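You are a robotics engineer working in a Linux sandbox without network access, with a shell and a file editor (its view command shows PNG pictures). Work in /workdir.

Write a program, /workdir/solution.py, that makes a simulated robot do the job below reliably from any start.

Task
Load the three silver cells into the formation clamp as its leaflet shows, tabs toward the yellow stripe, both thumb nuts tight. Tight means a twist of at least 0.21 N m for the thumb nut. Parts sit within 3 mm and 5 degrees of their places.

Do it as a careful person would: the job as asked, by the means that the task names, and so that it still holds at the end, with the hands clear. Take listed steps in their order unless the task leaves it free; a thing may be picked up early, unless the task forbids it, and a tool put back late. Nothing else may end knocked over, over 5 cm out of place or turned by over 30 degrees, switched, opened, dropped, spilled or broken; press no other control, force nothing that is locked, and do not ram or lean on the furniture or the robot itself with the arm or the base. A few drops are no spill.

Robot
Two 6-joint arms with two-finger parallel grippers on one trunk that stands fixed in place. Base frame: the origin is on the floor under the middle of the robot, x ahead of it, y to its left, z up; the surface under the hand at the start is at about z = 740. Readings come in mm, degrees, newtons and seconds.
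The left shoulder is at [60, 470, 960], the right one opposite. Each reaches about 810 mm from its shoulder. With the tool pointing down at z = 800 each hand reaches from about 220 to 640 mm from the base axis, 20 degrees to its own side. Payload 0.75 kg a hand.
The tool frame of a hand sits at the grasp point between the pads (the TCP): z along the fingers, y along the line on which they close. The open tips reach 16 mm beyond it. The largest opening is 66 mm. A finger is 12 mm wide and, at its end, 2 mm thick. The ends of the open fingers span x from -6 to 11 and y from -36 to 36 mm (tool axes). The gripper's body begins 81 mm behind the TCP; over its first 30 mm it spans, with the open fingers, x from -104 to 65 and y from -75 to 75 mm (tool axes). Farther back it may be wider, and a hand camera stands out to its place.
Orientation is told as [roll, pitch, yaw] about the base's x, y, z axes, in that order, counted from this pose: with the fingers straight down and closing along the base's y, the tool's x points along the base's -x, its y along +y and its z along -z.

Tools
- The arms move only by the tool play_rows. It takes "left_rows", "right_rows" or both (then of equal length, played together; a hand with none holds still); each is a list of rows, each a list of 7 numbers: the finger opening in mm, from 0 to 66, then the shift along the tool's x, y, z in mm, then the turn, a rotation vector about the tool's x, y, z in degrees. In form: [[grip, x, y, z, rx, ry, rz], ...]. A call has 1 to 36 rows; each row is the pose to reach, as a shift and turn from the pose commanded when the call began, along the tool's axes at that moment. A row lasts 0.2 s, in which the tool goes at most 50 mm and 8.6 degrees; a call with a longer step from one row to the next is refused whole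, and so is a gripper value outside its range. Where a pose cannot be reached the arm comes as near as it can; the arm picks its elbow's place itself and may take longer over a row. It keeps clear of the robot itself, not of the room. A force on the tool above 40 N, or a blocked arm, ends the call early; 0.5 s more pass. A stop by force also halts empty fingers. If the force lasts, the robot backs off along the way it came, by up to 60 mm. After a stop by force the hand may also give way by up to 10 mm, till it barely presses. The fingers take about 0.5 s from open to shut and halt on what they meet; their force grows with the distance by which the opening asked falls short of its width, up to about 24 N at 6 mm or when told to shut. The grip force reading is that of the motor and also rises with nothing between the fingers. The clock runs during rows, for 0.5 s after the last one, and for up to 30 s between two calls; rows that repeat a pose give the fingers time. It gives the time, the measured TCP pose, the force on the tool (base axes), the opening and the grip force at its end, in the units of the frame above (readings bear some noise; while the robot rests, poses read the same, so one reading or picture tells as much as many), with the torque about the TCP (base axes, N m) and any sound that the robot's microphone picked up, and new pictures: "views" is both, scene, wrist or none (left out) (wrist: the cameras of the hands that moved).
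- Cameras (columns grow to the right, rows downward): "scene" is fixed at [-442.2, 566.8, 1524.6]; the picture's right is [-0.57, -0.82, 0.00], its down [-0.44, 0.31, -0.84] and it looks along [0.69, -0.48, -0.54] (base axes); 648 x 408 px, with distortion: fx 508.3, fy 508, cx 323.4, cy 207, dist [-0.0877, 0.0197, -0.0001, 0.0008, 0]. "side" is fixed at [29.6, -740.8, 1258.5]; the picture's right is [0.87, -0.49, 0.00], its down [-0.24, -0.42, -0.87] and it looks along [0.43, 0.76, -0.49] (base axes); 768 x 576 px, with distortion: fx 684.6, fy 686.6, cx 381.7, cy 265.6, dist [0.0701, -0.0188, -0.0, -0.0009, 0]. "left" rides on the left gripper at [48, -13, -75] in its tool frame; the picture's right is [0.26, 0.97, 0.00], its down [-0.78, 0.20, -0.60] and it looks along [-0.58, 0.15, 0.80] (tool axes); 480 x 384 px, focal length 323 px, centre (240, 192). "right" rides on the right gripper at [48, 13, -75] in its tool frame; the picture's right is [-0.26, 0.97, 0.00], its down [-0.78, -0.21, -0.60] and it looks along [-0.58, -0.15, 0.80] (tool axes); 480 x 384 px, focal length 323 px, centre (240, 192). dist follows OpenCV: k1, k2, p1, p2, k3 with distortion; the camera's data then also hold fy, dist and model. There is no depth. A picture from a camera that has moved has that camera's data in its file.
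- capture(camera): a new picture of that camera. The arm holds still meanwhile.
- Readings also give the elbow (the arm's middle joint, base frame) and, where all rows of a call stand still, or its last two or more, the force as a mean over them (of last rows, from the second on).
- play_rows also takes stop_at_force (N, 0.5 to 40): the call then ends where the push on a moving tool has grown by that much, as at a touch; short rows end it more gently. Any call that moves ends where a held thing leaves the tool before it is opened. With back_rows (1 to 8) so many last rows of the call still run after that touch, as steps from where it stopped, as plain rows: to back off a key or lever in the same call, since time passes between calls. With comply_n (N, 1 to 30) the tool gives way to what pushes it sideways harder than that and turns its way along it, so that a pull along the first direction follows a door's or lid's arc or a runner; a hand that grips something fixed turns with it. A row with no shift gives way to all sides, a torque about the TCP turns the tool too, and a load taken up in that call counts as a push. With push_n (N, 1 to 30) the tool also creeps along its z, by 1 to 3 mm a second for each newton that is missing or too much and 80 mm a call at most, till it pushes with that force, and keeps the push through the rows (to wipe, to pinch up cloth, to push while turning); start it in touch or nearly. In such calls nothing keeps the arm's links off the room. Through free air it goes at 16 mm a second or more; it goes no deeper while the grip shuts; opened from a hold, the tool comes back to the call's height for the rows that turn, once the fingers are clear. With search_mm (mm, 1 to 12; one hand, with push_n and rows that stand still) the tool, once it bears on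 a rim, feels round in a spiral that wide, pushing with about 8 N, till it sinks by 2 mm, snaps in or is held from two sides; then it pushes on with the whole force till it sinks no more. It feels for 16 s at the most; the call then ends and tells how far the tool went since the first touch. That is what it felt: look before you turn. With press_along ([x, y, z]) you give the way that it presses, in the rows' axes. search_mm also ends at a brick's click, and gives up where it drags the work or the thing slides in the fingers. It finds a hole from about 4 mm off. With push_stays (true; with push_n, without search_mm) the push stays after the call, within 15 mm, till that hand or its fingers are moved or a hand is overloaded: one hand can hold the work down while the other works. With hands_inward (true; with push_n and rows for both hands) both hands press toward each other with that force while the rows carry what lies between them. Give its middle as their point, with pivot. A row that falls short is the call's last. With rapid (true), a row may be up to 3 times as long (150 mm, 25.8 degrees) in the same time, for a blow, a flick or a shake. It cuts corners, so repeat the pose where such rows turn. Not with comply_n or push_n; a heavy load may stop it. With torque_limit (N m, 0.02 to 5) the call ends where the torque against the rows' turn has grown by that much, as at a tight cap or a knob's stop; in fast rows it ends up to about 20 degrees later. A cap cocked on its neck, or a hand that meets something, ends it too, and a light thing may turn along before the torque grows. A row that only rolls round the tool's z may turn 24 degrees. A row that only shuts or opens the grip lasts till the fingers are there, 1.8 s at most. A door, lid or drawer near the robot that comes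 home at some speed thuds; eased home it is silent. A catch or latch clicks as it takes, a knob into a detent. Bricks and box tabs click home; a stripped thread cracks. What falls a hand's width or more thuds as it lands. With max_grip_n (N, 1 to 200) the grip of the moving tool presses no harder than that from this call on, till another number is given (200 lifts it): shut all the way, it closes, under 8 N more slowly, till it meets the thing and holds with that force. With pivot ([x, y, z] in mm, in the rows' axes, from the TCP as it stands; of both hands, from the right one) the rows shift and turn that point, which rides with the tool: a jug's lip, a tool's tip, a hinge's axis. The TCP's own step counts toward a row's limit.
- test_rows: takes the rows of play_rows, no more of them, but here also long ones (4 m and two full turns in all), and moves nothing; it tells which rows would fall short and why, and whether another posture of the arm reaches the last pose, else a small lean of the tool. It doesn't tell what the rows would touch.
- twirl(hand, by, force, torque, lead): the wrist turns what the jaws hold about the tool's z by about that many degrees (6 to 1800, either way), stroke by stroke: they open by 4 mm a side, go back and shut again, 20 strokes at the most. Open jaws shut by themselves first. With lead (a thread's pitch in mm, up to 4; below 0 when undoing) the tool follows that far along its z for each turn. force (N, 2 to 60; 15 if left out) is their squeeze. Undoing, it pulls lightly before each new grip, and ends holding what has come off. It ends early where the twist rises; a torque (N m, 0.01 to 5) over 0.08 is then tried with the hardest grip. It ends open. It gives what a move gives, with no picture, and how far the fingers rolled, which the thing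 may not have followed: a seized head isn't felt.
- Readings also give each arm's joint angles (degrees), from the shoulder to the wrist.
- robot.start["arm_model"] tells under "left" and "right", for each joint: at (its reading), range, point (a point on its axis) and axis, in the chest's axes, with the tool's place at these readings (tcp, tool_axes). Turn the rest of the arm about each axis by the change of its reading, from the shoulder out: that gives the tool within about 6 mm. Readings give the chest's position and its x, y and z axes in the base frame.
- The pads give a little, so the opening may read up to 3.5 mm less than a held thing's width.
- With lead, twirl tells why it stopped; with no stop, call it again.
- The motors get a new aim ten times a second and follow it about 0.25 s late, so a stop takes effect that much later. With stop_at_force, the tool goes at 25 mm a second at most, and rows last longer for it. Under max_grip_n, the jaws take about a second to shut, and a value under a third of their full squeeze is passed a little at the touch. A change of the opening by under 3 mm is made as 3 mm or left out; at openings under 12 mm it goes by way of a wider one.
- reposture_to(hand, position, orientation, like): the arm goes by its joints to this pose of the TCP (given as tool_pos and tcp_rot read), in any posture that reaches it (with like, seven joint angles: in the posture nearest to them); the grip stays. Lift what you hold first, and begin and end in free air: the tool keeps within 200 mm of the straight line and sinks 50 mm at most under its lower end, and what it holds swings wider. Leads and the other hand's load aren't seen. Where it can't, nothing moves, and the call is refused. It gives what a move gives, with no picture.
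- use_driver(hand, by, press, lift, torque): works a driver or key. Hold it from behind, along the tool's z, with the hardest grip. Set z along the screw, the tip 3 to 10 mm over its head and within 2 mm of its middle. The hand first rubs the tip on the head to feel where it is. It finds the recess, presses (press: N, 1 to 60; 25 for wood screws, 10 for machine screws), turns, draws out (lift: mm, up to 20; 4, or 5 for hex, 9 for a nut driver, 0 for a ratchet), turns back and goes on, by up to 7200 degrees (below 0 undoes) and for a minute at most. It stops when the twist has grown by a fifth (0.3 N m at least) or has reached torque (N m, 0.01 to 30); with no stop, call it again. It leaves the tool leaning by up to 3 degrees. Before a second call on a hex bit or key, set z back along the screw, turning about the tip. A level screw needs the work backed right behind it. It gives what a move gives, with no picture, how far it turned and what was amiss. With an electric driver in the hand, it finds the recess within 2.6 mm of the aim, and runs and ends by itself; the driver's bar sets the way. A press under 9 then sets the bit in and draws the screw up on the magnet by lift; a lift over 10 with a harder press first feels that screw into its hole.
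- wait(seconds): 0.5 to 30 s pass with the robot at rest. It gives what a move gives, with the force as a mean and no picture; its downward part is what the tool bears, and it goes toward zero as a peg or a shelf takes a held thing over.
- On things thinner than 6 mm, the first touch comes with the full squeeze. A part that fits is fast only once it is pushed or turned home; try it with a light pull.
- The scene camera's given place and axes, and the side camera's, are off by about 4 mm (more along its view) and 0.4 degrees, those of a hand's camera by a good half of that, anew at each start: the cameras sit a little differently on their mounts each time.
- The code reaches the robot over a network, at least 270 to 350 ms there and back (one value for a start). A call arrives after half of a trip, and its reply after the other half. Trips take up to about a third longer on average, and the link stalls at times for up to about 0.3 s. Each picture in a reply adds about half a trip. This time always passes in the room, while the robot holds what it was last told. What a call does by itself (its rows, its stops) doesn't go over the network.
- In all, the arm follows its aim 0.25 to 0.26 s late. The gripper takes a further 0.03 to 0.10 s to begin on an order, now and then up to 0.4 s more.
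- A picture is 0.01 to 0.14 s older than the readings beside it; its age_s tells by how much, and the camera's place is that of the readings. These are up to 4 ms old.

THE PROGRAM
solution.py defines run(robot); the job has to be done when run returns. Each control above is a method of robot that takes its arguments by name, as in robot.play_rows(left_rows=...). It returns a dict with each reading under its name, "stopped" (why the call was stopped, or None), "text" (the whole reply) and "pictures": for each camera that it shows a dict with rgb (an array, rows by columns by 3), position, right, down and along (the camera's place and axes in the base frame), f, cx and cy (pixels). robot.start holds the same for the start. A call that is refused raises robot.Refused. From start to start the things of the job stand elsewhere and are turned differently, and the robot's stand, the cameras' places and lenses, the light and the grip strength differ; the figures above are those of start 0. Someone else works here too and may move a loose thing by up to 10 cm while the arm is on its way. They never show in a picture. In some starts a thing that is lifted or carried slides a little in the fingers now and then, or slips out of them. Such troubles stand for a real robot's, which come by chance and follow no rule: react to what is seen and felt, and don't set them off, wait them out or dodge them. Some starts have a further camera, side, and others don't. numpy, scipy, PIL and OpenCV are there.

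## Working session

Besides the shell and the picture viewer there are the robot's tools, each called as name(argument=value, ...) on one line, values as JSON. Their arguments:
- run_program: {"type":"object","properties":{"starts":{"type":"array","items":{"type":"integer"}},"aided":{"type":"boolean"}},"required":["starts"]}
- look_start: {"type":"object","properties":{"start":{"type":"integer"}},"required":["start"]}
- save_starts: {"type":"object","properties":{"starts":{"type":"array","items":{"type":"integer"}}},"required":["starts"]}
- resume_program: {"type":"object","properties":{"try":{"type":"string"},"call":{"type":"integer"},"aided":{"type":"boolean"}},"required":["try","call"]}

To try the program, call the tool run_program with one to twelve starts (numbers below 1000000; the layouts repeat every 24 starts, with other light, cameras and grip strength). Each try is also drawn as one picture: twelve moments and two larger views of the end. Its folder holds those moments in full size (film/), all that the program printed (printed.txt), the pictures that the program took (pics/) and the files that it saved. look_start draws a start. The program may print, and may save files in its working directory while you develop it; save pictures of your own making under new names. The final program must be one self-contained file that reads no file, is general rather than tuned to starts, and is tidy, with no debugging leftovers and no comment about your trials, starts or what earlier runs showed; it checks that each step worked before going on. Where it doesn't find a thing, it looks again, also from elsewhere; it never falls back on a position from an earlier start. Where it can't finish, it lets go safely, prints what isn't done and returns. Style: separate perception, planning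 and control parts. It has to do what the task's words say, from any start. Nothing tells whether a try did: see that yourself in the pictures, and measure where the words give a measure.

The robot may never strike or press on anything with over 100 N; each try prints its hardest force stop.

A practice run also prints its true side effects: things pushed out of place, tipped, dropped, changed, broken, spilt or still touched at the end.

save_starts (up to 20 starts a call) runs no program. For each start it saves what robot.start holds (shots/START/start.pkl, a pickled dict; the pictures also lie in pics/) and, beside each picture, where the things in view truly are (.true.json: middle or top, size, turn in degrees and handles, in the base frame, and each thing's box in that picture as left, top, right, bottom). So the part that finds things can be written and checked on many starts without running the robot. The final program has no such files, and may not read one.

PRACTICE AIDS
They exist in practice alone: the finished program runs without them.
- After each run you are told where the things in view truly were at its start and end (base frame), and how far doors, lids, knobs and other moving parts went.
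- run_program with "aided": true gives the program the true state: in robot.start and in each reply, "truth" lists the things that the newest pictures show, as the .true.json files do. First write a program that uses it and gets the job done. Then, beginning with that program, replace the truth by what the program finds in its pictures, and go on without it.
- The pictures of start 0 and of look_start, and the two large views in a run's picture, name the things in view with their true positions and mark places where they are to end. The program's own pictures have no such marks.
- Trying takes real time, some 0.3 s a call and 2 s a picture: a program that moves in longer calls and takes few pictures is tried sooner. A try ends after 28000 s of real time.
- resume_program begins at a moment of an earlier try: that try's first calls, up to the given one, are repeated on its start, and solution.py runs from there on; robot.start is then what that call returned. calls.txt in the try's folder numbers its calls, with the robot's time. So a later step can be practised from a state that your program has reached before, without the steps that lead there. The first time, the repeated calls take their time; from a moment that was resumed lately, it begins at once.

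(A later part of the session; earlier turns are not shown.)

run_program(starts=[36,37,38,39,40,41,42,43,44,45,46,47])

```text
start 36: the program ran to its end; ended at 1950 s after 866 calls; force stops 0; side effects: none; picture: runs/033_start36/film.png
truly, at the start (base frame, mm): cell carrier middle [307.0, 135.0, 754.0], turned -90.0 degrees; bare pouch cell middle [296.0, -255.0, 758.0], turned -90.0 degrees; cell carrier middle [415.0, 135.0, 754.0], turned -90.0 degrees; bare pouch cell middle [404.0, -255.0, 758.0], turned -90.0 degrees; cell carrier middle [571.0, 157.0, 754.0], turned -84.0 degrees; bare pouch cell middle [512.0, -255.0, 758.0], turned -90.0 degrees; pressure plate middle [576.0, -104.0, 752.0], turned -88.0 degrees; die spring middle [231.0, -85.0, 752.0], turned -167.0 degrees; die spring middle [594.0, -313.0, 752.0], turned 149.0 degrees; bridge bar middle [290.0, -80.0, 752.0], turned -90.0 degrees; thumb nut middle [397.0, -386.0, 755.0], turned 31.0 degrees; thumb nut middle [496.0, -375.0, 755.0], turned 163.0 degrees; clamp base middle [421.0, -80.0, 800.0], turned -90.0 degrees; clamp kit board middle [415.0, -80.0, 748.0], turned -90.0 degrees; work t-shirt middle [434.0, -544.0, 786.0], its own corners (two of the hem, then the upper outer ends) [[392.0, -641.0, 742.0], [410.0, -610.0, 741.0], [473.0, -641.0, 770.0], [460.0, -639.0, 744.0]], the middle of its top edge [456.0, -485.0, 819.0], 12% lying open; clamp leaflet middle [751.0, -97.0, 873.0], turned -94.0 degrees
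truly, at the end (base frame, mm): cell carrier middle [423.0, -79.0, 769.0], turned -90.0 degrees; bare pouch cell middle [417.0, -79.0, 784.0], turned -89.0 degrees; cell carrier middle [423.0, -79.0, 780.0], turned -90.0 degrees; bare pouch cell middle [417.0, -79.0, 796.0], turned -90.0 degrees; cell carrier middle [424.0, -79.0, 792.0], turned -90.0 degrees; bare pouch cell middle [416.0, -80.0, 773.0], turned -89.0 degrees; pressure plate middle [423.0, -79.0, 802.0], turned -90.0 degrees; die spring middle [436.0, -9.0, 819.0], turned 40.0 degrees; die spring middle [436.0, -149.0, 819.0], turned 1.0 degrees; bridge bar middle [436.0, -79.0, 835.0], turned -90.0 degrees; thumb nut middle [435.0, -149.0, 846.0], turned -21.0 degrees; thumb nut middle [435.0, -9.0, 847.0], turned 1.0 degrees; work t-shirt middle [434.0, -544.0, 786.0], its own corners (two of the hem, then the upper outer ends) [[392.0, -641.0, 742.0], [410.0, -610.0, 741.0], [473.0, -641.0, 770.0], [460.0, -639.0, 744.0]], the middle of its top edge [456.0, -485.0, 819.0], 12% lying open; knurled nut middle [542.0, 400.0, 795.0], turned -90.0 degrees; stop bar middle [593.0, 400.0, 836.0], turned -90.0 degrees; keeper plate middle [560.0, 400.0, 784.0], turned -90.0 degrees
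the spring is not where it was; trying again
Done: the three cells are loaded and both thumb nuts are tight.
cpu 98

start 37: the program ran to its end; ended at 1837 s after 779 calls; force stops 0; side effects: none; picture: runs/033_start37/film.png
truly, at the start (base frame, mm): cell carrier middle [307.0, 185.0, 754.0], turned -90.0 degrees; bare pouch cell middle [296.0, -205.0, 758.0], turned -90.0 degrees; cell carrier middle [415.0, 185.0, 754.0], turned -90.0 degrees; bare pouch cell middle [404.0, -205.0, 758.0], turned -90.0 degrees; cell carrier middle [562.0, 239.0, 754.0], turned 77.0 degrees; bare pouch cell middle [512.0, -205.0, 758.0], turned -90.0 degrees; pressure plate middle [535.0, 22.0, 752.0], turned 92.0 degrees; die spring middle [295.0, -312.0, 760.0], turned -90.0 degrees; die spring middle [328.0, -329.0, 760.0], turned -91.0 degrees; bridge bar middle [320.0, 0.0, 752.0], turned 106.0 degrees; thumb nut middle [502.0, -350.0, 755.0], turned -89.0 degrees; thumb nut middle [593.0, -354.0, 748.0], turned 69.0 degrees; clamp base middle [421.0, -30.0, 800.0], turned -90.0 degrees; clamp kit board middle [415.0, -30.0, 748.0], turned -90.0 degrees; work t-shirt middle [434.0, -494.0, 786.0], its own corners (two of the hem, then the upper outer ends) [[392.0, -591.0, 742.0], [410.0, -560.0, 741.0], [473.0, -591.0, 770.0], [460.0, -589.0, 744.0]], the middle of its top edge [456.0, -435.0, 819.0], 12% lying open; clamp leaflet middle [775.0, -61.0, 873.0], turned -95.0 degrees
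truly, at the end (base frame, mm): cell carrier middle [428.0, -28.0, 780.0], turned -93.0 degrees; bare pouch cell middle [422.0, -29.0, 796.0], turned -93.0 degrees; cell carrier middle [428.0, -29.0, 769.0], turned -93.0 degrees; bare pouch cell middle [422.0, -28.0, 784.0], turned -93.0 degrees; cell carrier middle [428.0, -29.0, 792.0], turned -93.0 degrees; bare pouch cell middle [422.0, -30.0, 773.0], turned -93.0 degrees; pressure plate middle [427.0, -29.0, 803.0], turned -93.0 degrees; die spring middle [435.0, -99.0, 819.0], turned 84.0 degrees; die spring middle [443.0, 40.0, 819.0], turned -7.0 degrees; bridge bar middle [440.0, -30.0, 835.0], turned -93.0 degrees; thumb nut middle [444.0, 41.0, 847.0], turned -52.0 degrees; thumb nut middle [436.0, -99.0, 846.0], turned -68.0 degrees; work t-shirt middle [434.0, -494.0, 786.0], its own corners (two of the hem, then the upper outer ends) [[392.0, -591.0, 742.0], [410.0, -560.0, 741.0], [473.0, -591.0, 770.0], [460.0, -589.0, 744.0]], the middle of its top edge [456.0, -435.0, 819.0], 12% lying open; knurled nut middle [542.0, 450.0, 795.0], turned -90.0 degrees; stop bar middle [593.0, 450.0, 836.0], turned -90.0 degrees; keeper plate middle [560.0, 450.0, 784.0], turned -90.0 degrees
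the bar came off the posts; trying again
Done: the three cells are loaded and both thumb nuts are tight.
cpu 95

start 38: the program ran to its end; ended at 1783 s after 737 calls; force stops 0; side effects: none; picture: runs/033_start38/film.png
truly, at the start (base frame, mm): cell carrier middle [307.0, 185.0, 754.0], turned -90.0 degrees; bare pouch cell middle [296.0, -205.0, 758.0], turned -90.0 degrees; cell carrier middle [422.0, 178.0, 754.0], turned 85.0 degrees; bare pouch cell middle [404.0, -205.0, 758.0], turned -90.0 degrees; cell carrier middle [523.0, 185.0, 754.0], turned -90.0 degrees; bare pouch cell middle [512.0, -205.0, 758.0], turned -90.0 degrees; pressure plate middle [535.0, -30.0, 752.0], turned -90.0 degrees; die spring middle [294.0, -291.0, 760.0], turned 105.0 degrees; die spring middle [403.0, -340.0, 760.0], turned 88.0 degrees; bridge bar middle [306.0, -1.0, 752.0], turned -93.0 degrees; thumb nut middle [542.0, -356.0, 752.0], turned 170.0 degrees; thumb nut middle [535.0, -303.0, 755.0], turned -175.0 degrees; clamp base middle [421.0, -30.0, 800.0], turned -90.0 degrees; clamp kit board middle [415.0, -30.0, 748.0], turned -90.0 degrees; knurled nut middle [542.0, 450.0, 795.0], turned -90.0 degrees; stop bar middle [593.0, 450.0, 836.0], turned -90.0 degrees
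truly, at the end (base frame, mm): cell carrier middle [427.0, -27.0, 793.0], turned -88.0 degrees; bare pouch cell middle [421.0, -27.0, 797.0], turned -88.0 degrees; cell carrier middle [427.0, -27.0, 781.0], turned -88.0 degrees; bare pouch cell middle [421.0, -28.0, 785.0], turned -88.0 degrees; cell carrier middle [427.0, -27.0, 769.0], turned -88.0 degrees; bare pouch cell middle [420.0, -26.0, 773.0], turned -88.0 degrees; pressure plate middle [427.0, -26.0, 803.0], turned -88.0 degrees; die spring middle [441.0, -97.0, 820.0], turned 51.0 degrees; die spring middle [436.0, 43.0, 820.0], turned -133.0 degrees; bridge bar middle [439.0, -26.0, 836.0], turned 92.0 degrees; thumb nut middle [441.0, -97.0, 847.0], turned -3.0 degrees; thumb nut middle [436.0, 43.0, 847.0], turned 40.0 degrees; work t-shirt middle [434.0, -494.0, 786.0], its own corners (two of the hem, then the upper outer ends) [[392.0, -591.0, 742.0], [410.0, -560.0, 741.0], [473.0, -591.0, 770.0], [460.0, -589.0, 744.0]], the middle of its top edge [456.0, -435.0, 819.0], 12% lying open; knurled nut middle [542.0, 450.0, 795.0], turned -90.0 degrees; stop bar middle [593.0, 450.0, 836.0], turned -90.0 degrees; keeper plate middle [560.0, 450.0, 784.0], turned -90.0 degrees
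something slipped out of the right hand; trying again
Done: the three cells are loaded and both thumb nuts are tight.
cpu 85

start 39: the program ran to its end; ended at 2015 s after 863 calls; force stops 0; side effects: none; picture: runs/033_start39/film.png
truly, at the start (base frame, mm): cell carrier middle [341.0, 173.0, 754.0], turned 66.0 degrees; bare pouch cell middle [346.0, -305.0, 758.0], turned -90.0 degrees; cell carrier middle [465.0, 85.0, 754.0], turned -90.0 degrees; bare pouch cell middle [454.0, -305.0, 758.0], turned -90.0 degrees; cell carrier middle [573.0, 85.0, 754.0], turned -90.0 degrees; bare pouch cell middle [562.0, -305.0, 758.0], turned -90.0 degrees; pressure plate middle [625.0, -107.0, 752.0], turned 92.0 degrees; die spring middle [283.0, -323.0, 752.0], turned -73.0 degrees; die spring middle [650.0, -250.0, 752.0], turned -165.0 degrees; bridge bar middle [341.0, -99.0, 752.0], turned -126.0 degrees; thumb nut middle [627.0, -388.0, 755.0], turned 17.0 degrees; thumb nut middle [498.0, -446.0, 755.0], turned -76.0 degrees; clamp base middle [471.0, -130.0, 800.0], turned -90.0 degrees; clamp kit board middle [465.0, -130.0, 748.0], turned -90.0 degrees; knurled nut middle [592.0, 350.0, 795.0], turned -90.0 degrees; stop bar middle [643.0, 350.0, 836.0], turned -90.0 degrees
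truly, at the end (base frame, mm): cell carrier middle [474.0, -128.0, 769.0], turned -90.0 degrees; bare pouch cell middle [468.0, -128.0, 773.0], turned -90.0 degrees; cell carrier middle [474.0, -129.0, 780.0], turned -90.0 degrees; bare pouch cell middle [468.0, -130.0, 796.0], turned -90.0 degrees; cell carrier middle [474.0, -129.0, 792.0], turned -90.0 degrees; bare pouch cell middle [466.0, -128.0, 784.0], turned -90.0 degrees; pressure plate middle [474.0, -129.0, 803.0], turned -90.0 degrees; die spring middle [486.0, -59.0, 819.0], turned -165.0 degrees; die spring middle [486.0, -199.0, 819.0], turned -176.0 degrees; bridge bar middle [486.0, -129.0, 835.0], turned -90.0 degrees; thumb nut middle [486.0, -199.0, 846.0], turned 142.0 degrees; thumb nut middle [486.0, -59.0, 847.0], turned 94.0 degrees; work t-shirt middle [484.0, -594.0, 786.0], its own corners (two of the hem, then the upper outer ends) [[442.0, -691.0, 742.0], [460.0, -660.0, 741.0], [523.0, -691.0, 770.0], [510.0, -689.0, 744.0]], the middle of its top edge [506.0, -535.0, 819.0], 12% lying open; knurled nut middle [592.0, 350.0, 795.0], turned -90.0 degrees; stop bar middle [643.0, 350.0, 836.0], turned -90.0 degrees; keeper plate middle [610.0, 350.0, 784.0], turned -90.0 degrees
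Done: the three cells are loaded and both thumb nuts are tight.
cpu 96

start 40: the program ran to its end; ended at 2135 s after 935 calls; force stops 0; side effects: none; picture: runs/033_start40/film.png
truly, at the start (base frame, mm): cell carrier middle [367.0, 126.0, 754.0], turned 105.0 degrees; bare pouch cell middle [396.0, -305.0, 758.0], turned -90.0 degrees; cell carrier middle [515.0, 85.0, 754.0], turned -90.0 degrees; bare pouch cell middle [504.0, -305.0, 758.0], turned -90.0 degrees; cell carrier middle [623.0, 85.0, 754.0], turned -90.0 degrees; bare pouch cell middle [612.0, -305.0, 758.0], turned -90.0 degrees; pressure plate middle [635.0, -130.0, 752.0], turned -90.0 degrees; die spring middle [333.0, -208.0, 752.0], turned -148.0 degrees; die spring middle [625.0, -394.0, 760.0], turned -150.0 degrees; bridge bar middle [390.0, -130.0, 752.0], turned -90.0 degrees; thumb nut middle [674.0, -387.0, 755.0], turned 135.0 degrees; thumb nut middle [537.0, -457.0, 751.0], turned 13.0 degrees; clamp base middle [521.0, -130.0, 800.0], turned -90.0 degrees; clamp kit board middle [515.0, -130.0, 748.0], turned -90.0 degrees; knurled nut middle [642.0, 350.0, 795.0], turned -90.0 degrees
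truly, at the end (base frame, mm): cell carrier middle [522.0, -128.0, 769.0], turned -89.0 degrees; bare pouch cell middle [515.0, -127.0, 773.0], turned -89.0 degrees; cell carrier middle [522.0, -128.0, 780.0], turned -90.0 degrees; bare pouch cell middle [516.0, -128.0, 784.0], turned -90.0 degrees; cell carrier middle [522.0, -128.0, 792.0], turned -90.0 degrees; bare pouch cell middle [516.0, -128.0, 796.0], turned -90.0 degrees; pressure plate middle [522.0, -128.0, 802.0], turned -90.0 degrees; die spring middle [534.0, -58.0, 819.0], turned -7.0 degrees; die spring middle [534.0, -198.0, 819.0], turned 105.0 degrees; bridge bar middle [534.0, -128.0, 835.0], turned -89.0 degrees; thumb nut middle [533.0, -58.0, 847.0], turned -179.0 degrees; thumb nut middle [534.0, -198.0, 846.0], turned 18.0 degrees; work t-shirt middle [534.0, -594.0, 786.0], its own corners (two of the hem, then the upper outer ends) [[492.0, -691.0, 742.0], [510.0, -660.0, 741.0], [573.0, -691.0, 770.0], [560.0, -689.0, 744.0]], the middle of its top edge [556.0, -535.0, 819.0], 12% lying open; knurled nut middle [642.0, 350.0, 795.0], turned -90.0 degrees; clamp base middle [520.0, -128.0, 800.0], turned -90.0 degrees; keeper plate middle [660.0, 350.0, 784.0], turned -90.0 degrees
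the nut needs another grasp; trying again
the nut is not where it was; trying again
Done: the three cells are loaded and both thumb nuts are tight.
cpu 102

start 41: the program ran to its end; ended at 2706 s after 1222 calls; force stops 1, the hardest at 40 N; side effects: none; picture: runs/033_start41/film.png
truly, at the start (base frame, mm): cell carrier middle [357.0, 185.0, 754.0], turned -90.0 degrees; bare pouch cell middle [346.0, -205.0, 758.0], turned -90.0 degrees; cell carrier middle [465.0, 185.0, 754.0], turned -90.0 degrees; bare pouch cell middle [454.0, -205.0, 758.0], turned -90.0 degrees; cell carrier middle [573.0, 185.0, 754.0], turned -90.0 degrees; bare pouch cell middle [562.0, -205.0, 758.0], turned -90.0 degrees; pressure plate middle [585.0, -30.0, 752.0], turned -90.0 degrees; die spring middle [298.0, -327.0, 760.0], turned 97.0 degrees; die spring middle [458.0, -307.0, 760.0], turned 79.0 degrees; bridge bar middle [337.0, -59.0, 752.0], turned -114.0 degrees; thumb nut middle [641.0, -268.0, 752.0], turned -36.0 degrees; thumb nut middle [434.0, -357.0, 751.0], turned 116.0 degrees; clamp base middle [471.0, -30.0, 800.0], turned -90.0 degrees; clamp kit board middle [465.0, -30.0, 748.0], turned -90.0 degrees; work t-shirt middle [484.0, -494.0, 786.0], its own corners (two of the hem, then the upper outer ends) [[442.0, -591.0, 742.0], [460.0, -560.0, 741.0], [523.0, -591.0, 770.0], [510.0, -589.0, 744.0]], the middle of its top edge [506.0, -435.0, 819.0], 12% lying open
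truly, at the end (base frame, mm): cell carrier middle [484.0, -33.0, 792.0], turned -86.0 degrees; bare pouch cell middle [476.0, -33.0, 784.0], turned -86.0 degrees; cell carrier middle [484.0, -33.0, 780.0], turned -86.0 degrees; bare pouch cell middle [477.0, -32.0, 796.0], turned -86.0 degrees; cell carrier middle [483.0, -33.0, 769.0], turned -86.0 degrees; bare pouch cell middle [477.0, -33.0, 773.0], turned -86.0 degrees; pressure plate middle [484.0, -32.0, 802.0], turned -86.0 degrees; die spring middle [490.0, 37.0, 819.0], turned -105.0 degrees; die spring middle [501.0, -101.0, 818.0], turned -35.0 degrees; bridge bar middle [495.0, -32.0, 835.0], turned -85.0 degrees; thumb nut middle [490.0, 38.0, 847.0], turned -28.0 degrees; thumb nut middle [500.0, -102.0, 846.0], turned -10.0 degrees; work t-shirt middle [484.0, -494.0, 786.0], its own corners (two of the hem, then the upper outer ends) [[442.0, -591.0, 742.0], [460.0, -560.0, 741.0], [523.0, -591.0, 770.0], [510.0, -589.0, 744.0]], the middle of its top edge [506.0, -435.0, 819.0], 12% lying open; knurled nut middle [592.0, 450.0, 795.0], turned -90.0 degrees; keeper plate middle [610.0, 450.0, 784.0], turned -90.0 degrees; stop bar middle [643.0, 450.0, 836.0], turned -90.0 degrees
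the bar did not go onto the posts; trying again
the bar came off the posts; trying again
the clamp is not where it was; trying again
the bar is not where it was; backing off
Done: the three cells are loaded and both thumb nuts are tight.
cpu 150

start 42: the program ran to its end; ended at 1959 s after 891 calls; force stops 0; side effects: none; picture: runs/033_start42/film.png
truly, at the start (base frame, mm): cell carrier middle [357.0, 185.0, 754.0], turned -90.0 degrees; bare pouch cell middle [346.0, -205.0, 758.0], turned -90.0 degrees; cell carrier middle [465.0, 185.0, 754.0], turned -90.0 degrees; bare pouch cell middle [454.0, -205.0, 758.0], turned -90.0 degrees; cell carrier middle [596.0, 180.0, 754.0], turned -106.0 degrees; bare pouch cell middle [562.0, -205.0, 758.0], turned -90.0 degrees; pressure plate middle [585.0, -30.0, 752.0], turned -90.0 degrees; die spring middle [336.0, -362.0, 752.0], turned 35.0 degrees; die spring middle [402.0, -349.0, 760.0], turned -87.0 degrees; bridge bar middle [287.0, -37.0, 750.0], turned 97.0 degrees; thumb nut middle [643.0, -240.0, 751.0], turned -10.0 degrees; thumb nut middle [569.0, -339.0, 755.0], turned 128.0 degrees; clamp base middle [471.0, -30.0, 800.0], turned -90.0 degrees; clamp kit board middle [465.0, -30.0, 748.0], turned -90.0 degrees; work t-shirt middle [484.0, -494.0, 786.0], its own corners (two of the hem, then the upper outer ends) [[442.0, -591.0, 742.0], [460.0, -560.0, 741.0], [523.0, -591.0, 770.0], [510.0, -589.0, 744.0]], the middle of its top edge [506.0, -435.0, 819.0], 12% lying open; clamp leaflet middle [783.0, -104.0, 873.0], turned -93.0 degrees
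truly, at the end (base frame, mm): cell carrier middle [470.0, -30.0, 792.0], turned -91.0 degrees; bare pouch cell middle [464.0, -30.0, 784.0], turned -91.0 degrees; cell carrier middle [471.0, -30.0, 780.0], turned -91.0 degrees; bare pouch cell middle [463.0, -31.0, 796.0], turned -91.0 degrees; cell carrier middle [470.0, -30.0, 769.0], turned -91.0 degrees; bare pouch cell middle [463.0, -29.0, 773.0], turned -91.0 degrees; pressure plate middle [471.0, -30.0, 802.0], turned -91.0 degrees; die spring middle [485.0, 39.0, 819.0], turned 119.0 degrees; die spring middle [481.0, -101.0, 819.0], turned 52.0 degrees; bridge bar middle [483.0, -30.0, 835.0], turned 88.0 degrees; thumb nut middle [481.0, -100.0, 846.0], turned -91.0 degrees; thumb nut middle [484.0, 40.0, 847.0], turned -178.0 degrees; work t-shirt middle [484.0, -494.0, 786.0], its own corners (two of the hem, then the upper outer ends) [[442.0, -591.0, 742.0], [460.0, -560.0, 741.0], [523.0, -591.0, 770.0], [510.0, -589.0, 744.0]], the middle of its top edge [506.0, -435.0, 819.0], 12% lying open; knurled nut middle [592.0, 450.0, 795.0], turned -90.0 degrees; keeper plate middle [610.0, 450.0, 784.0], turned -90.0 degrees; stop bar middle [643.0, 450.0, 836.0], turned -90.0 degrees
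Done: the three cells are loaded and both thumb nuts are tight.
cpu 98

start 43: the program ran to its end; ended at 480 s after 218 calls; force stops 0; side effects: none; picture: runs/033_start43/film.png
truly, at the start (base frame, mm): cell carrier middle [357.0, 235.0, 754.0], turned -90.0 degrees; bare pouch cell middle [346.0, -155.0, 758.0], turned -90.0 degrees; cell carrier middle [465.0, 235.0, 754.0], turned -90.0 degrees; bare pouch cell middle [454.0, -155.0, 758.0], turned -90.0 degrees; cell carrier middle [573.0, 235.0, 754.0], turned -90.0 degrees; bare pouch cell middle [562.0, -155.0, 758.0], turned -90.0 degrees; pressure plate middle [585.0, 20.0, 752.0], turned -90.0 degrees; die spring middle [380.0, 35.0, 760.0], turned 42.0 degrees; die spring middle [662.0, -294.0, 749.0], turned 95.0 degrees; bridge bar middle [289.0, 40.0, 750.0], turned -83.0 degrees; thumb nut middle [463.0, -282.0, 755.0], turned -152.0 degrees; thumb nut middle [392.0, -52.0, 755.0], turned 102.0 degrees; clamp base middle [471.0, 20.0, 800.0], turned -90.0 degrees; clamp kit board middle [465.0, 20.0, 748.0], turned -90.0 degrees; work t-shirt middle [484.0, -443.0, 786.0], its own corners (two of the hem, then the upper outer ends) [[442.0, -540.0, 742.0], [460.0, -510.0, 741.0], [524.0, -541.0, 770.0], [510.0, -539.0, 744.0]], the middle of its top edge [506.0, -385.0, 819.0], 12% lying open
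truly, at the end (base frame, mm): cell carrier middle [357.0, 235.0, 754.0], turned -90.0 degrees; bare pouch cell middle [346.0, -155.0, 758.0], turned -90.0 degrees; cell carrier middle [465.0, 235.0, 754.0], turned -90.0 degrees; bare pouch cell middle [333.0, 95.0, 750.0], turned -105.0 degrees; cell carrier middle [474.0, 19.0, 769.0], turned -90.0 degrees; bare pouch cell middle [562.0, -155.0, 758.0], turned -90.0 degrees; pressure plate middle [585.0, 20.0, 752.0], turned -90.0 degrees; die spring middle [380.0, 35.0, 760.0], turned 42.0 degrees; die spring middle [662.0, -294.0, 749.0], turned 95.0 degrees; bridge bar middle [288.0, 40.0, 750.0], turned -83.0 degrees; thumb nut middle [464.0, -282.0, 755.0], turned -152.0 degrees; thumb nut middle [392.0, -52.0, 755.0], turned 102.0 degrees; work t-shirt middle [484.0, -443.0, 786.0], its own corners (two of the hem, then the upper outer ends) [[442.0, -540.0, 742.0], [460.0, -510.0, 741.0], [524.0, -541.0, 770.0], [510.0, -539.0, 744.0]], the middle of its top edge [506.0, -385.0, 819.0], 12% lying open; knurled nut middle [592.0, 500.0, 795.0], turned -90.0 degrees; keeper plate middle [609.0, 500.0, 784.0], turned -90.0 degrees; stop bar middle [643.0, 500.0, 836.0], turned -90.0 degrees
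the fingers did not get down beside the cell; trying again
the fingers did not get down beside the cell; trying again
the fingers did not get down beside the cell; trying again
the fingers did not get down beside the cell; trying again
the fingers did not get down beside the cell; trying again
the fingers did not get down beside the cell; trying again
the fingers did not get down beside the cell; trying again
the fingers did not get down beside the cell; trying again
the fingers did not get down beside the cell; trying again
the fingers did not get down beside the cell; trying again
the fingers did not get down beside the cell; trying again
Stopped: the cell could not be put in place. Not done: the cell, the carrier, the cell, the carrier, the cell, the plate, the spring, the spring, the bar, the nut, the nut, tightening the nuts.
cpu 97

start 44: the program ran to its end; ended at 1963 s after 860 calls; force stops 0; side effects: none; picture: runs/033_start44/film.png
truly, at the start (base frame, mm): cell carrier middle [339.0, 181.0, 754.0], turned 67.0 degrees; bare pouch cell middle [346.0, -305.0, 758.0], turned -90.0 degrees; cell carrier middle [465.0, 85.0, 754.0], turned -90.0 degrees; bare pouch cell middle [454.0, -305.0, 758.0], turned -90.0 degrees; cell carrier middle [579.0, 166.0, 754.0], turned 73.0 degrees; bare pouch cell middle [562.0, -305.0, 758.0], turned -90.0 degrees; pressure plate middle [585.0, -130.0, 752.0], turned -90.0 degrees; die spring middle [280.0, -411.0, 752.0], turned -125.0 degrees; die spring middle [584.0, -449.0, 760.0], turned -18.0 degrees; bridge bar middle [354.0, -159.0, 752.0], turned 114.0 degrees; thumb nut middle [487.0, -387.0, 755.0], turned 9.0 degrees; thumb nut middle [645.0, -375.0, 748.0], turned -108.0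 degrees; clamp base middle [471.0, -130.0, 800.0], turned -90.0 degrees; clamp kit board middle [465.0, -130.0, 748.0], turned -90.0 degrees; knurled nut middle [592.0, 350.0, 795.0], turned -90.0 degrees; work t-shirt middle [484.0, -594.0, 786.0], its own corners (two of the hem, then the upper outer ends) [[442.0, -691.0, 742.0], [460.0, -660.0, 741.0], [523.0, -691.0, 770.0], [510.0, -689.0, 744.0]], the middle of its top edge [506.0, -535.0, 819.0], 12% lying open
truly, at the end (base frame, mm): cell carrier middle [462.0, -134.0, 769.0], turned -97.0 degrees; bare pouch cell middle [456.0, -132.0, 773.0], turned -97.0 degrees; cell carrier middle [463.0, -135.0, 780.0], turned -97.0 degrees; bare pouch cell middle [457.0, -134.0, 796.0], turned -98.0 degrees; cell carrier middle [463.0, -134.0, 792.0], turned -97.0 degrees; bare pouch cell middle [457.0, -134.0, 784.0], turned -98.0 degrees; pressure plate middle [463.0, -135.0, 803.0], turned -98.0 degrees; die spring middle [484.0, -66.0, 819.0], turned 43.0 degrees; die spring middle [466.0, -206.0, 819.0], turned 139.0 degrees; bridge bar middle [475.0, -136.0, 835.0], turned -97.0 degrees; thumb nut middle [484.0, -67.0, 847.0], turned 24.0 degrees; thumb nut middle [466.0, -206.0, 846.0], turned 29.0 degrees; work t-shirt middle [484.0, -594.0, 786.0], its own corners (two of the hem, then the upper outer ends) [[442.0, -691.0, 742.0], [460.0, -660.0, 741.0], [523.0, -691.0, 770.0], [510.0, -689.0, 744.0]], the middle of its top edge [506.0, -535.0, 819.0], 12% lying open; knurled nut middle [592.0, 350.0, 795.0], turned -90.0 degrees; stop bar middle [643.0, 350.0, 836.0], turned -90.0 degrees; keeper plate middle [610.0, 350.0, 784.0], turned -90.0 degrees
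something slipped out of the right hand; trying again
Done: the three cells are loaded and both thumb nuts are tight.
cpu 101

start 45: the program ran to its end; ended at 2184 s after 946 calls; force stops 0; side effects: none; picture: runs/033_start45/film.png
truly, at the start (base frame, mm): cell carrier middle [340.0, 206.0, 754.0], turned 77.0 degrees; bare pouch cell middle [346.0, -205.0, 758.0], turned -90.0 degrees; cell carrier middle [469.0, 276.0, 754.0], turned -81.0 degrees; bare pouch cell middle [454.0, -205.0, 758.0], turned -90.0 degrees; cell carrier middle [573.0, 185.0, 754.0], turned -90.0 degrees; bare pouch cell middle [562.0, -205.0, 758.0], turned -90.0 degrees; pressure plate middle [585.0, -30.0, 752.0], turned -90.0 degrees; die spring middle [377.0, -30.0, 760.0], turned 94.0 degrees; die spring middle [387.0, -298.0, 760.0], turned 149.0 degrees; bridge bar middle [340.0, -30.0, 752.0], turned -90.0 degrees; thumb nut middle [631.0, -331.0, 755.0], turned -122.0 degrees; thumb nut middle [559.0, -317.0, 755.0], turned -160.0 degrees; clamp base middle [471.0, -30.0, 800.0], turned -90.0 degrees; clamp kit board middle [465.0, -30.0, 748.0], turned -90.0 degrees
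truly, at the end (base frame, mm): cell carrier middle [468.0, -38.0, 780.0], turned -95.0 degrees; bare pouch cell middle [462.0, -37.0, 784.0], turned -94.0 degrees; cell carrier middle [469.0, -38.0, 792.0], turned -95.0 degrees; bare pouch cell middle [463.0, -38.0, 796.0], turned -95.0 degrees; cell carrier middle [469.0, -38.0, 769.0], turned -95.0 degrees; bare pouch cell middle [462.0, -36.0, 773.0], turned -95.0 degrees; pressure plate middle [469.0, -38.0, 802.0], turned -95.0 degrees; die spring middle [487.0, 31.0, 819.0], turned 175.0 degrees; die spring middle [475.0, -109.0, 819.0], turned 84.0 degrees; bridge bar middle [481.0, -39.0, 835.0], turned -95.0 degrees; thumb nut middle [475.0, -109.0, 846.0], turned 65.0 degrees; thumb nut middle [486.0, 31.0, 847.0], turned 18.0 degrees; work t-shirt middle [484.0, -493.0, 786.0], its own corners (two of the hem, then the upper outer ends) [[442.0, -590.0, 742.0], [460.0, -560.0, 741.0], [524.0, -591.0, 770.0], [510.0, -589.0, 744.0]], the middle of its top edge [506.0, -435.0, 819.0], 12% lying open; knurled nut middle [592.0, 450.0, 795.0], turned -90.0 degrees; keeper plate middle [609.0, 450.0, 784.0], turned -90.0 degrees; stop bar middle [643.0, 450.0, 836.0], turned -90.0 degrees
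something slipped out of the right hand; trying again
the spring is not where it was; trying again
something slipped out of the right hand; trying again
something slipped out of the right hand; trying again
a nut is not on its post; trying again
something slipped out of the right hand; trying again
Stopped: a nut could not be turned. Not done: tightening the nuts.
cpu 106

start 46: the program ran to its end; ended at 1893 s after 838 calls; force stops 0; side effects: none; picture: runs/033_start46/film.png
truly, at the start (base frame, mm): cell carrier middle [314.0, 169.0, 754.0], turned 96.0 degrees; bare pouch cell middle [346.0, -305.0, 758.0], turned -90.0 degrees; cell carrier middle [490.0, 163.0, 754.0], turned 90.0 degrees; bare pouch cell middle [454.0, -305.0, 758.0], turned -90.0 degrees; cell carrier middle [587.0, 64.0, 754.0], turned 87.0 degrees; bare pouch cell middle [562.0, -305.0, 758.0], turned -90.0 degrees; pressure plate middle [585.0, -130.0, 752.0], turned -90.0 degrees; die spring middle [298.0, -379.0, 760.0], turned 139.0 degrees; die spring middle [606.0, -431.0, 760.0], turned 28.0 degrees; bridge bar middle [340.0, -130.0, 752.0], turned -90.0 degrees; thumb nut middle [643.0, -380.0, 751.0], turned 77.0 degrees; thumb nut middle [556.0, -444.0, 755.0], turned -137.0 degrees; clamp base middle [471.0, -130.0, 800.0], turned -90.0 degrees; clamp kit board middle [465.0, -130.0, 748.0], turned -90.0 degrees; knurled nut middle [592.0, 350.0, 795.0], turned -90.0 degrees; work t-shirt middle [484.0, -593.0, 786.0], its own corners (two of the hem, then the upper outer ends) [[442.0, -690.0, 742.0], [460.0, -660.0, 741.0], [524.0, -691.0, 770.0], [510.0, -689.0, 744.0]], the middle of its top edge [506.0, -535.0, 819.0], 12% lying open
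truly, at the end (base frame, mm): cell carrier middle [475.0, -128.0, 780.0], turned -91.0 degrees; bare pouch cell middle [469.0, -130.0, 773.0], turned -91.0 degrees; cell carrier middle [475.0, -129.0, 769.0], turned -91.0 degrees; bare pouch cell middle [469.0, -128.0, 796.0], turned -91.0 degrees; cell carrier middle [475.0, -129.0, 792.0], turned -91.0 degrees; bare pouch cell middle [469.0, -127.0, 784.0], turned -91.0 degrees; pressure plate middle [475.0, -129.0, 803.0], turned -91.0 degrees; die spring middle [486.0, -199.0, 819.0], turned -23.0 degrees; die spring middle [487.0, -59.0, 819.0], turned -19.0 degrees; bridge bar middle [487.0, -128.0, 835.0], turned -91.0 degrees; thumb nut middle [486.0, -199.0, 846.0], turned -91.0 degrees; thumb nut middle [487.0, -59.0, 847.0], turned 53.0 degrees; work t-shirt middle [484.0, -593.0, 786.0], its own corners (two of the hem, then the upper outer ends) [[442.0, -690.0, 742.0], [460.0, -660.0, 741.0], [524.0, -691.0, 770.0], [510.0, -689.0, 744.0]], the middle of its top edge [506.0, -535.0, 819.0], 12% lying open; knurled nut middle [592.0, 350.0, 795.0], turned -90.0 degrees; keeper plate middle [609.0, 350.0, 784.0], turned -90.0 degrees; stop bar middle [643.0, 350.0, 836.0], turned -90.0 degrees
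Done: the three cells are loaded and both thumb nuts are tight.
cpu 105

start 47: the program ran to its end; ended at 2005 s after 879 calls; force stops 0; side effects: none; picture: runs/033_start47/film.png
truly, at the start (base frame, mm): cell carrier middle [306.0, 136.0, 754.0], turned 89.0 degrees; bare pouch cell middle [346.0, -305.0, 758.0], turned -90.0 degrees; cell carrier middle [427.0, 166.0, 754.0], turned 75.0 degrees; bare pouch cell middle [454.0, -305.0, 758.0], turned -90.0 degrees; cell carrier middle [573.0, 85.0, 754.0], turned -90.0 degrees; bare pouch cell middle [562.0, -305.0, 758.0], turned -90.0 degrees; pressure plate middle [585.0, -130.0, 752.0], turned -90.0 degrees; die spring middle [301.0, -89.0, 760.0], turned 179.0 degrees; die spring middle [387.0, -429.0, 760.0], turned 126.0 degrees; bridge bar middle [340.0, -130.0, 752.0], turned -90.0 degrees; thumb nut middle [552.0, -389.0, 755.0], turned -72.0 degrees; thumb nut middle [629.0, -526.0, 747.0], turned -73.0 degrees; clamp base middle [471.0, -130.0, 800.0], turned -90.0 degrees; clamp kit board middle [465.0, -130.0, 748.0], turned -90.0 degrees; work t-shirt middle [484.0, -594.0, 786.0], its own corners (two of the hem, then the upper outer ends) [[442.0, -691.0, 742.0], [460.0, -660.0, 741.0], [523.0, -691.0, 770.0], [510.0, -689.0, 744.0]], the middle of its top edge [506.0, -535.0, 819.0], 12% lying open; knurled nut middle [592.0, 350.0, 795.0], turned -90.0 degrees
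truly, at the end (base frame, mm): cell carrier middle [468.0, -132.0, 769.0], turned -95.0 degrees; bare pouch cell middle [461.0, -130.0, 784.0], turned -94.0 degrees; cell carrier middle [468.0, -132.0, 780.0], turned -94.0 degrees; bare pouch cell middle [461.0, -131.0, 796.0], turned -94.0 degrees; cell carrier middle [468.0, -132.0, 792.0], turned -94.0 degrees; bare pouch cell middle [461.0, -132.0, 773.0], turned -95.0 degrees; pressure plate middle [468.0, -132.0, 803.0], turned -94.0 degrees; die spring middle [485.0, -63.0, 819.0], turned -126.0 degrees; die spring middle [474.0, -202.0, 819.0], turned 160.0 degrees; bridge bar middle [480.0, -133.0, 835.0], turned -94.0 degrees; thumb nut middle [485.0, -63.0, 847.0], turned 116.0 degrees; thumb nut middle [474.0, -203.0, 846.0], turned -115.0 degrees; work t-shirt middle [484.0, -594.0, 786.0], its own corners (two of the hem, then the upper outer ends) [[442.0, -691.0, 742.0], [460.0, -660.0, 741.0], [523.0, -691.0, 770.0], [510.0, -689.0, 744.0]], the middle of its top edge [506.0, -535.0, 819.0], 12% lying open; knurled nut middle [592.0, 350.0, 795.0], turned -90.0 degrees; stop bar middle [643.0, 350.0, 836.0], turned -90.0 degrees; keeper plate middle [610.0, 350.0, 784.0], turned -90.0 degrees
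something slipped out of the left hand; trying again
something slipped out of the right hand; trying again
Done: the three cells are loaded and both thumb nuts are tight.
cpu 108
```

```bash
cd /workdir; cp -r src bak/s6; for d in runs/033_*; do cp -rl $d/pics $d/raw; done; du -sh runs/033_start36/raw; df -h . | tail -1; grep -E "===|SETB|sink|align|glide" runs/033_start43/log.txt | sed -n '14,50p' | cut -c1-190
```

```text
53M	runs/033_start36/raw
/dev/vda        252G  3.7G   78G   5% /
[67/26 t0] plan === cell right grip(0, -12.0, 2) lean 12 skew 0 cost 14.5 final False (-12.3 -175.5 6.3 y0.3 t0.0) -> (-137.0 69.0 0.0 y-15.0 t0.0) (0 calls)
[71/27 t191] glide [-1.1, 0.2, -2.3] [-0.1, 0.3, 0.1] (1 calls)
[75/28 t197] align True [-0.0, 0.1, 0.1] [-0.6, 0.6, 0.3] (3 calls)
[76/28 t199] glide [0.5, -0.8, 0.2] [-0.1, 0.1, -0.2] (1 calls)
[77/28 t200] sink [-0.8, -0.4, -2.4] [0.3, 0.0, -0.0] z=3.5 F=[-1.3, -0.5, 3.9] (1 calls)
[79/28 t205] glide [0.1, -0.0, -3.1] [-0.1, 0.3, -0.2] (1 calls)
[83/30 t212] glide [1.3, 2.6, 3.4] [0.4, -0.2, 0.3] (1 calls)
[84/30 t214] sink [1.6, 3.1, 4.0] [0.5, -0.2, 0.3] z=1.2 F=[-7.6, -13.5, 5.3] (1 calls)
[87/30 t220] glide [-0.5, -1.2, -3.6] [-0.4, 0.1, 0.2] (1 calls)
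[88/31 t0] plan === cell left grip(0, -12.0, 2) lean 24 skew 0 cost 6.7 final True (-134.2 71.5 -1.0 y-14.2 t0.7) -> (-0.0 -0.7 23.0 y0.2 t0.0) (0 calls)
[92/32 t237] glide [-0.7, 0.7, -2.1] [0.2, 0.4, 0.4] (1 calls)
[93/33 t0] align True [-1.0, 0.9, -2.1] [-0.5, 0.9, 0.5] (0 calls)
[94/33 t240] glide [0.7, -0.6, 0.6] [-0.4, 0.2, 0.4] (1 calls)
[96/33 t243] sink [2.2, -1.7, 4.2] [-0.5, -0.3, -0.1] z=2.8 F=[-1.9, 2.8, 12.6] (2 calls)
[96/33 t243] !!! SETBACK the fingers did not get down beside the cell
[99/33 t248] glide [0.2, -0.8, 0.0] [0.2, -0.1, 0.0] (1 calls)
[100/34 t0] plan === cell left grip(0, -12.0, 2) lean 16 skew 0 cost 9.1 final True (-134.2 70.7 -1.5 y-15.1 t0.6) -> (-0.1 -0.7 23.0 y0.2 t0.0) (0 calls)
[103/35 t259] glide [0.5, 0.1, 0.5] [0.2, -0.3, 0.0] (1 calls)
[104/36 t0] align True [0.6, 0.2, 0.1] [-0.3, 0.0, 0.2] (0 calls)
[105/36 t261] glide [-0.4, 0.5, 0.1] [-0.1, 0.1, -0.0] (1 calls)
[107/36 t265] sink [0.5, -0.1, 3.9] [-0.1, -0.0, -0.2] z=1.9 F=[-3.6, 8.3, 15.2] (2 calls)
[107/36 t265] !!! SETBACK the fingers did not get down beside the cell
[110/36 t270] glide [0.1, -1.0, 0.0] [-0.0, 0.1, -0.1] (1 calls)
[111/37 t0] plan === cell left grip(0, -12.0, 2) lean 24 skew 0 cost 9.5 final True (-134.1 70.6 -1.4 y-15.2 t1.0) -> (-0.3 -0.7 23.0 y0.3 t0.0) (0 calls)
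[114/38 t280] glide [0.1, 0.1, -0.6] [-0.3, -0.0, -0.1] (1 calls)
[115/39 t0] align True [0.2, 0.2, -0.9] [-0.5, 0.1, 0.0] (0 calls)
[116/39 t283] glide [-0.0, 1.4, 0.5] [0.0, -0.1, 0.1] (1 calls)
[118/39 t286] sink [0.9, -0.2, 4.3] [-0.4, -0.1, -0.2] z=2.9 F=[-8.1, 12.9, 19.6] (2 calls)
[118/39 t286] !!! SETBACK the fingers did not get down beside the cell
[121/39 t291] glide [1.7, -1.1, 0.9] [0.0, -0.3, 0.4] (1 calls)
[122/40 t0] plan === cell left grip(0, -12.0, 2) lean 16 skew 0 cost 11.9 final True (-134.0 70.6 -1.3 y-15.1 t0.9) -> (-0.6 -0.7 23.0 y0.3 t0.0) (0 calls)
[125/41 t302] glide [-1.3, 0.9, -1.8] [0.1, 0.2, -0.0] (1 calls)
[126/42 t0] align True [-0.9, 1.0, -2.0] [-0.2, 0.4, 0.0] (0 calls)
[127/42 t305] glide [0.1, -0.3, 0.0] [-0.1, 0.2, 0.1] (1 calls)
[129/42 t308] sink [1.0, -1.0, 4.1] [-0.3, -0.1, -0.3] z=2.1 F=[-3.0, 5.2, 14.4] (2 calls)
[129/42 t308] !!! SETBACK the fingers did not get down beside the cell
[132/42 t313] glide [-1.5, -0.1, -0.4] [0.2, 0.1, -0.4] (1 calls)
```

View /workdir/runs/033_start44/film.png

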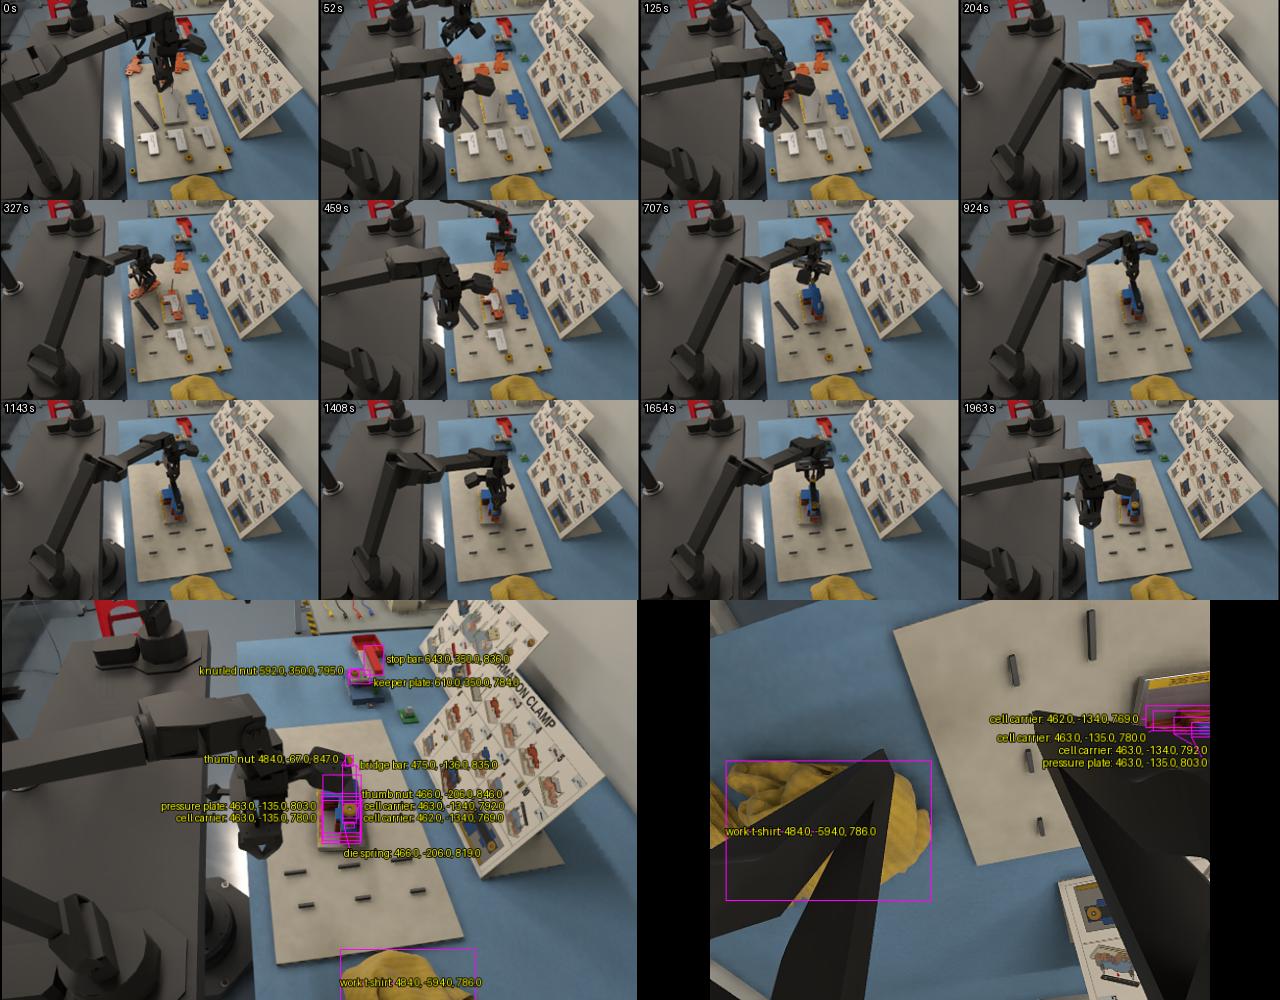

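```bash
cd /workdir; grep -n -E "===|SETB|STOPPED|tighten|stroke_for|idle|find_clamp" runs/033_start45/log.txt | sed -n '14,80p' | cut -c1-210
```

```text
313:[295/98 t0] plan === spring right grip(0, 0, 14) lean 8 skew 0 cost 0.4 final True (-97.8 -269.4 -1.0 y150.4 t0.0) -> (-0.2 -69.9 59.5 y90.0 t0.0) (0 calls)
344:[325/107 t0] plan === bar right grip(0, 0, 4.5) lean 20 skew 0 cost 3.9 final True (-145.6 -0.3 -0.3 y179.9 t0.1) -> (0.0 -0.4 85.2 y179.9 t0.0) (0 calls)
378:[357/117 t0] plan === nut right grip(0, 0, 9.5) lean 0 skew 0 cost 10.3 final False (74.2 -288.1 -0.1 y150.8 t0.0) -> (-165.0 55.0 0.0 y45.0 t0.0) (0 calls)
396:[380/122 t0] plan === nut left grip(0, 0, 9.5) lean 16 skew 0 cost 5.2 final True (-164.7 56.4 -0.4 y-29.9 t0.5) -> (0.1 69.9 99.0 y-105.0 t0.0) (0 calls)
421:[403/129 t0] stroke_for ('left', '(-0.9 69.6 120.8 y-15.0 t164.0)', 60)
422:[408/129 t939] idle_twist 0.136 (4 calls)
594:[587/158 t1325] === wind 0.0
596:[587/158 t1325] plan === nut right grip(0, 0, 9.5) lean 8 skew 0 cost 1.3 final True (146.6 -301.8 -0.1 y142.0 t0.0) -> (0.5 -70.6 99.0 y-149.6 t0.0) (0 calls)
621:[612/165 t0] stroke_for ('right', '(-3.4 -71.0 120.5 y0.0 t180.0)', 240)
622:[618/165 t1404] idle_twist 0.115 (4 calls)
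682:[705/176 t1645] STOPPED play_rows stopped in row 30 (right hand): the torque grew by the amount asked; the commanded pose is now the measured one
684:[705/176 t1645] !!! SETBACK the right arm was stopped: stopped in row 30 (right hand): the torque grew by the amount asked; the commanded pose is now the measured one
702:[722/177 t1681] tighten peak 0.32 (15 calls)
706:[727/178 t1690] STOPPED play_rows stopped in row 7 (right hand): the torque grew by the amount asked; the commanded pose is now the measured one
708:[727/178 t1690] !!! SETBACK the right arm was stopped: stopped in row 7 (right hand): the torque grew by the amount asked; the commanded pose is now the measured one
726:[743/179 t1722] tighten peak 0.39 (14 calls)
728:[744/179 t1725] === wind 0.2725957604447173
730:[744/179 t1725] stroke_for ('left', '(1.2 70.6 115.3 y-15.0 t166.0)', 60)
731:[751/179 t1744] idle_twist 0.125 (4 calls)
779:[804/188 t1866] STOPPED play_rows stopped in row 3 (left hand): the torque grew by the amount asked; the commanded pose is now the measured one
781:[804/188 t1866] !!! SETBACK the left arm was stopped: stopped in row 3 (left hand): the torque grew by the amount asked; the commanded pose is now the measured one
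799:[821/189 t1901] tighten peak 0.33 (15 calls)
803:[826/190 t1909] STOPPED play_rows stopped in row 3 (left hand): the torque grew by the amount asked; the commanded pose is now the measured one
805:[826/190 t1909] !!! SETBACK the left arm was stopped: stopped in row 3 (left hand): the torque grew by the amount asked; the commanded pose is now the measured one
823:[844/191 t1946] tighten peak 0.30 (16 calls)
827:[849/192 t1954] STOPPED play_rows stopped in row 3 (left hand): the torque grew by the amount asked; the commanded pose is now the measured one
829:[849/192 t1954] !!! SETBACK the left arm was stopped: stopped in row 3 (left hand): the torque grew by the amount asked; the commanded pose is now the measured one
847:[865/193 t1987] tighten peak 0.37 (14 calls)
849:[866/193 t1989] === wind 0.2409240338088198
851:[866/193 t1989] stroke_for ('right', '(-3.4 -72.1 112.3 y0.0 t180.0)', 240)
852:[873/193 t2009] idle_twist 0.135 (4 calls)
858:[879/195 t2021] STOPPED play_rows stopped in row 13 (right hand): the held thing left the tool; the commanded pose is now the measured one
860:[879/195 t2021] !!! SETBACK something slipped out of the right hand
866:[887/198 t0] find_clamp !!! (-0.0 -0.8 0.0 y0.0 t0.0) (6 calls)
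867:[887/198 t0] stroke_for ('right', '(-3.5 -71.6 113.1 y0.0 t180.0)', 240)
868:[893/198 t2056] idle_twist 0.121 (4 calls)
874:[900/200 t2073] STOPPED play_rows stopped in row 20 (right hand): the held thing left the tool; the commanded pose is now the measured one
876:[900/200 t2073] !!! SETBACK something slipped out of the right hand
882:[908/203 t0] find_clamp !!! (-2.8 -1.5 -0.4 y-3.7 t0.3) (6 calls)
883:[908/203 t0] stroke_for ('right', '(-10.8 -72.2 112.2 y0.0 t180.0)', 240)
884:[914/203 t2106] idle_twist 0.112 (4 calls)
888:[917/205 t0] !!! SETBACK a nut is not on its post
894:[925/208 t0] find_clamp !!! (-4.1 -2.3 -0.2 y-4.3 t0.3) (6 calls)
895:[925/208 t0] stroke_for ('right', '(-12.4 -72.8 112.9 y0.0 t180.0)', 240)
896:[931/208 t2147] idle_twist 0.136 (4 calls)
902:[937/210 t2159] STOPPED play_rows stopped in row 10 (right hand): the held thing left the tool; the commanded pose is now the measured one
904:[937/210 t2159] !!! SETBACK something slipped out of the right hand
910:[945/213 t0] find_clamp !!! (-4.4 -4.2 0.1 y-4.6 t0.0) (6 calls)
911:[945/213 t0] !!! SETBACK a nut could not be turned
923:    def _wind(self,*a): ckpt(self,'wind'); r=_wd(self,*a); dlog('=== wind',r); return r
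```

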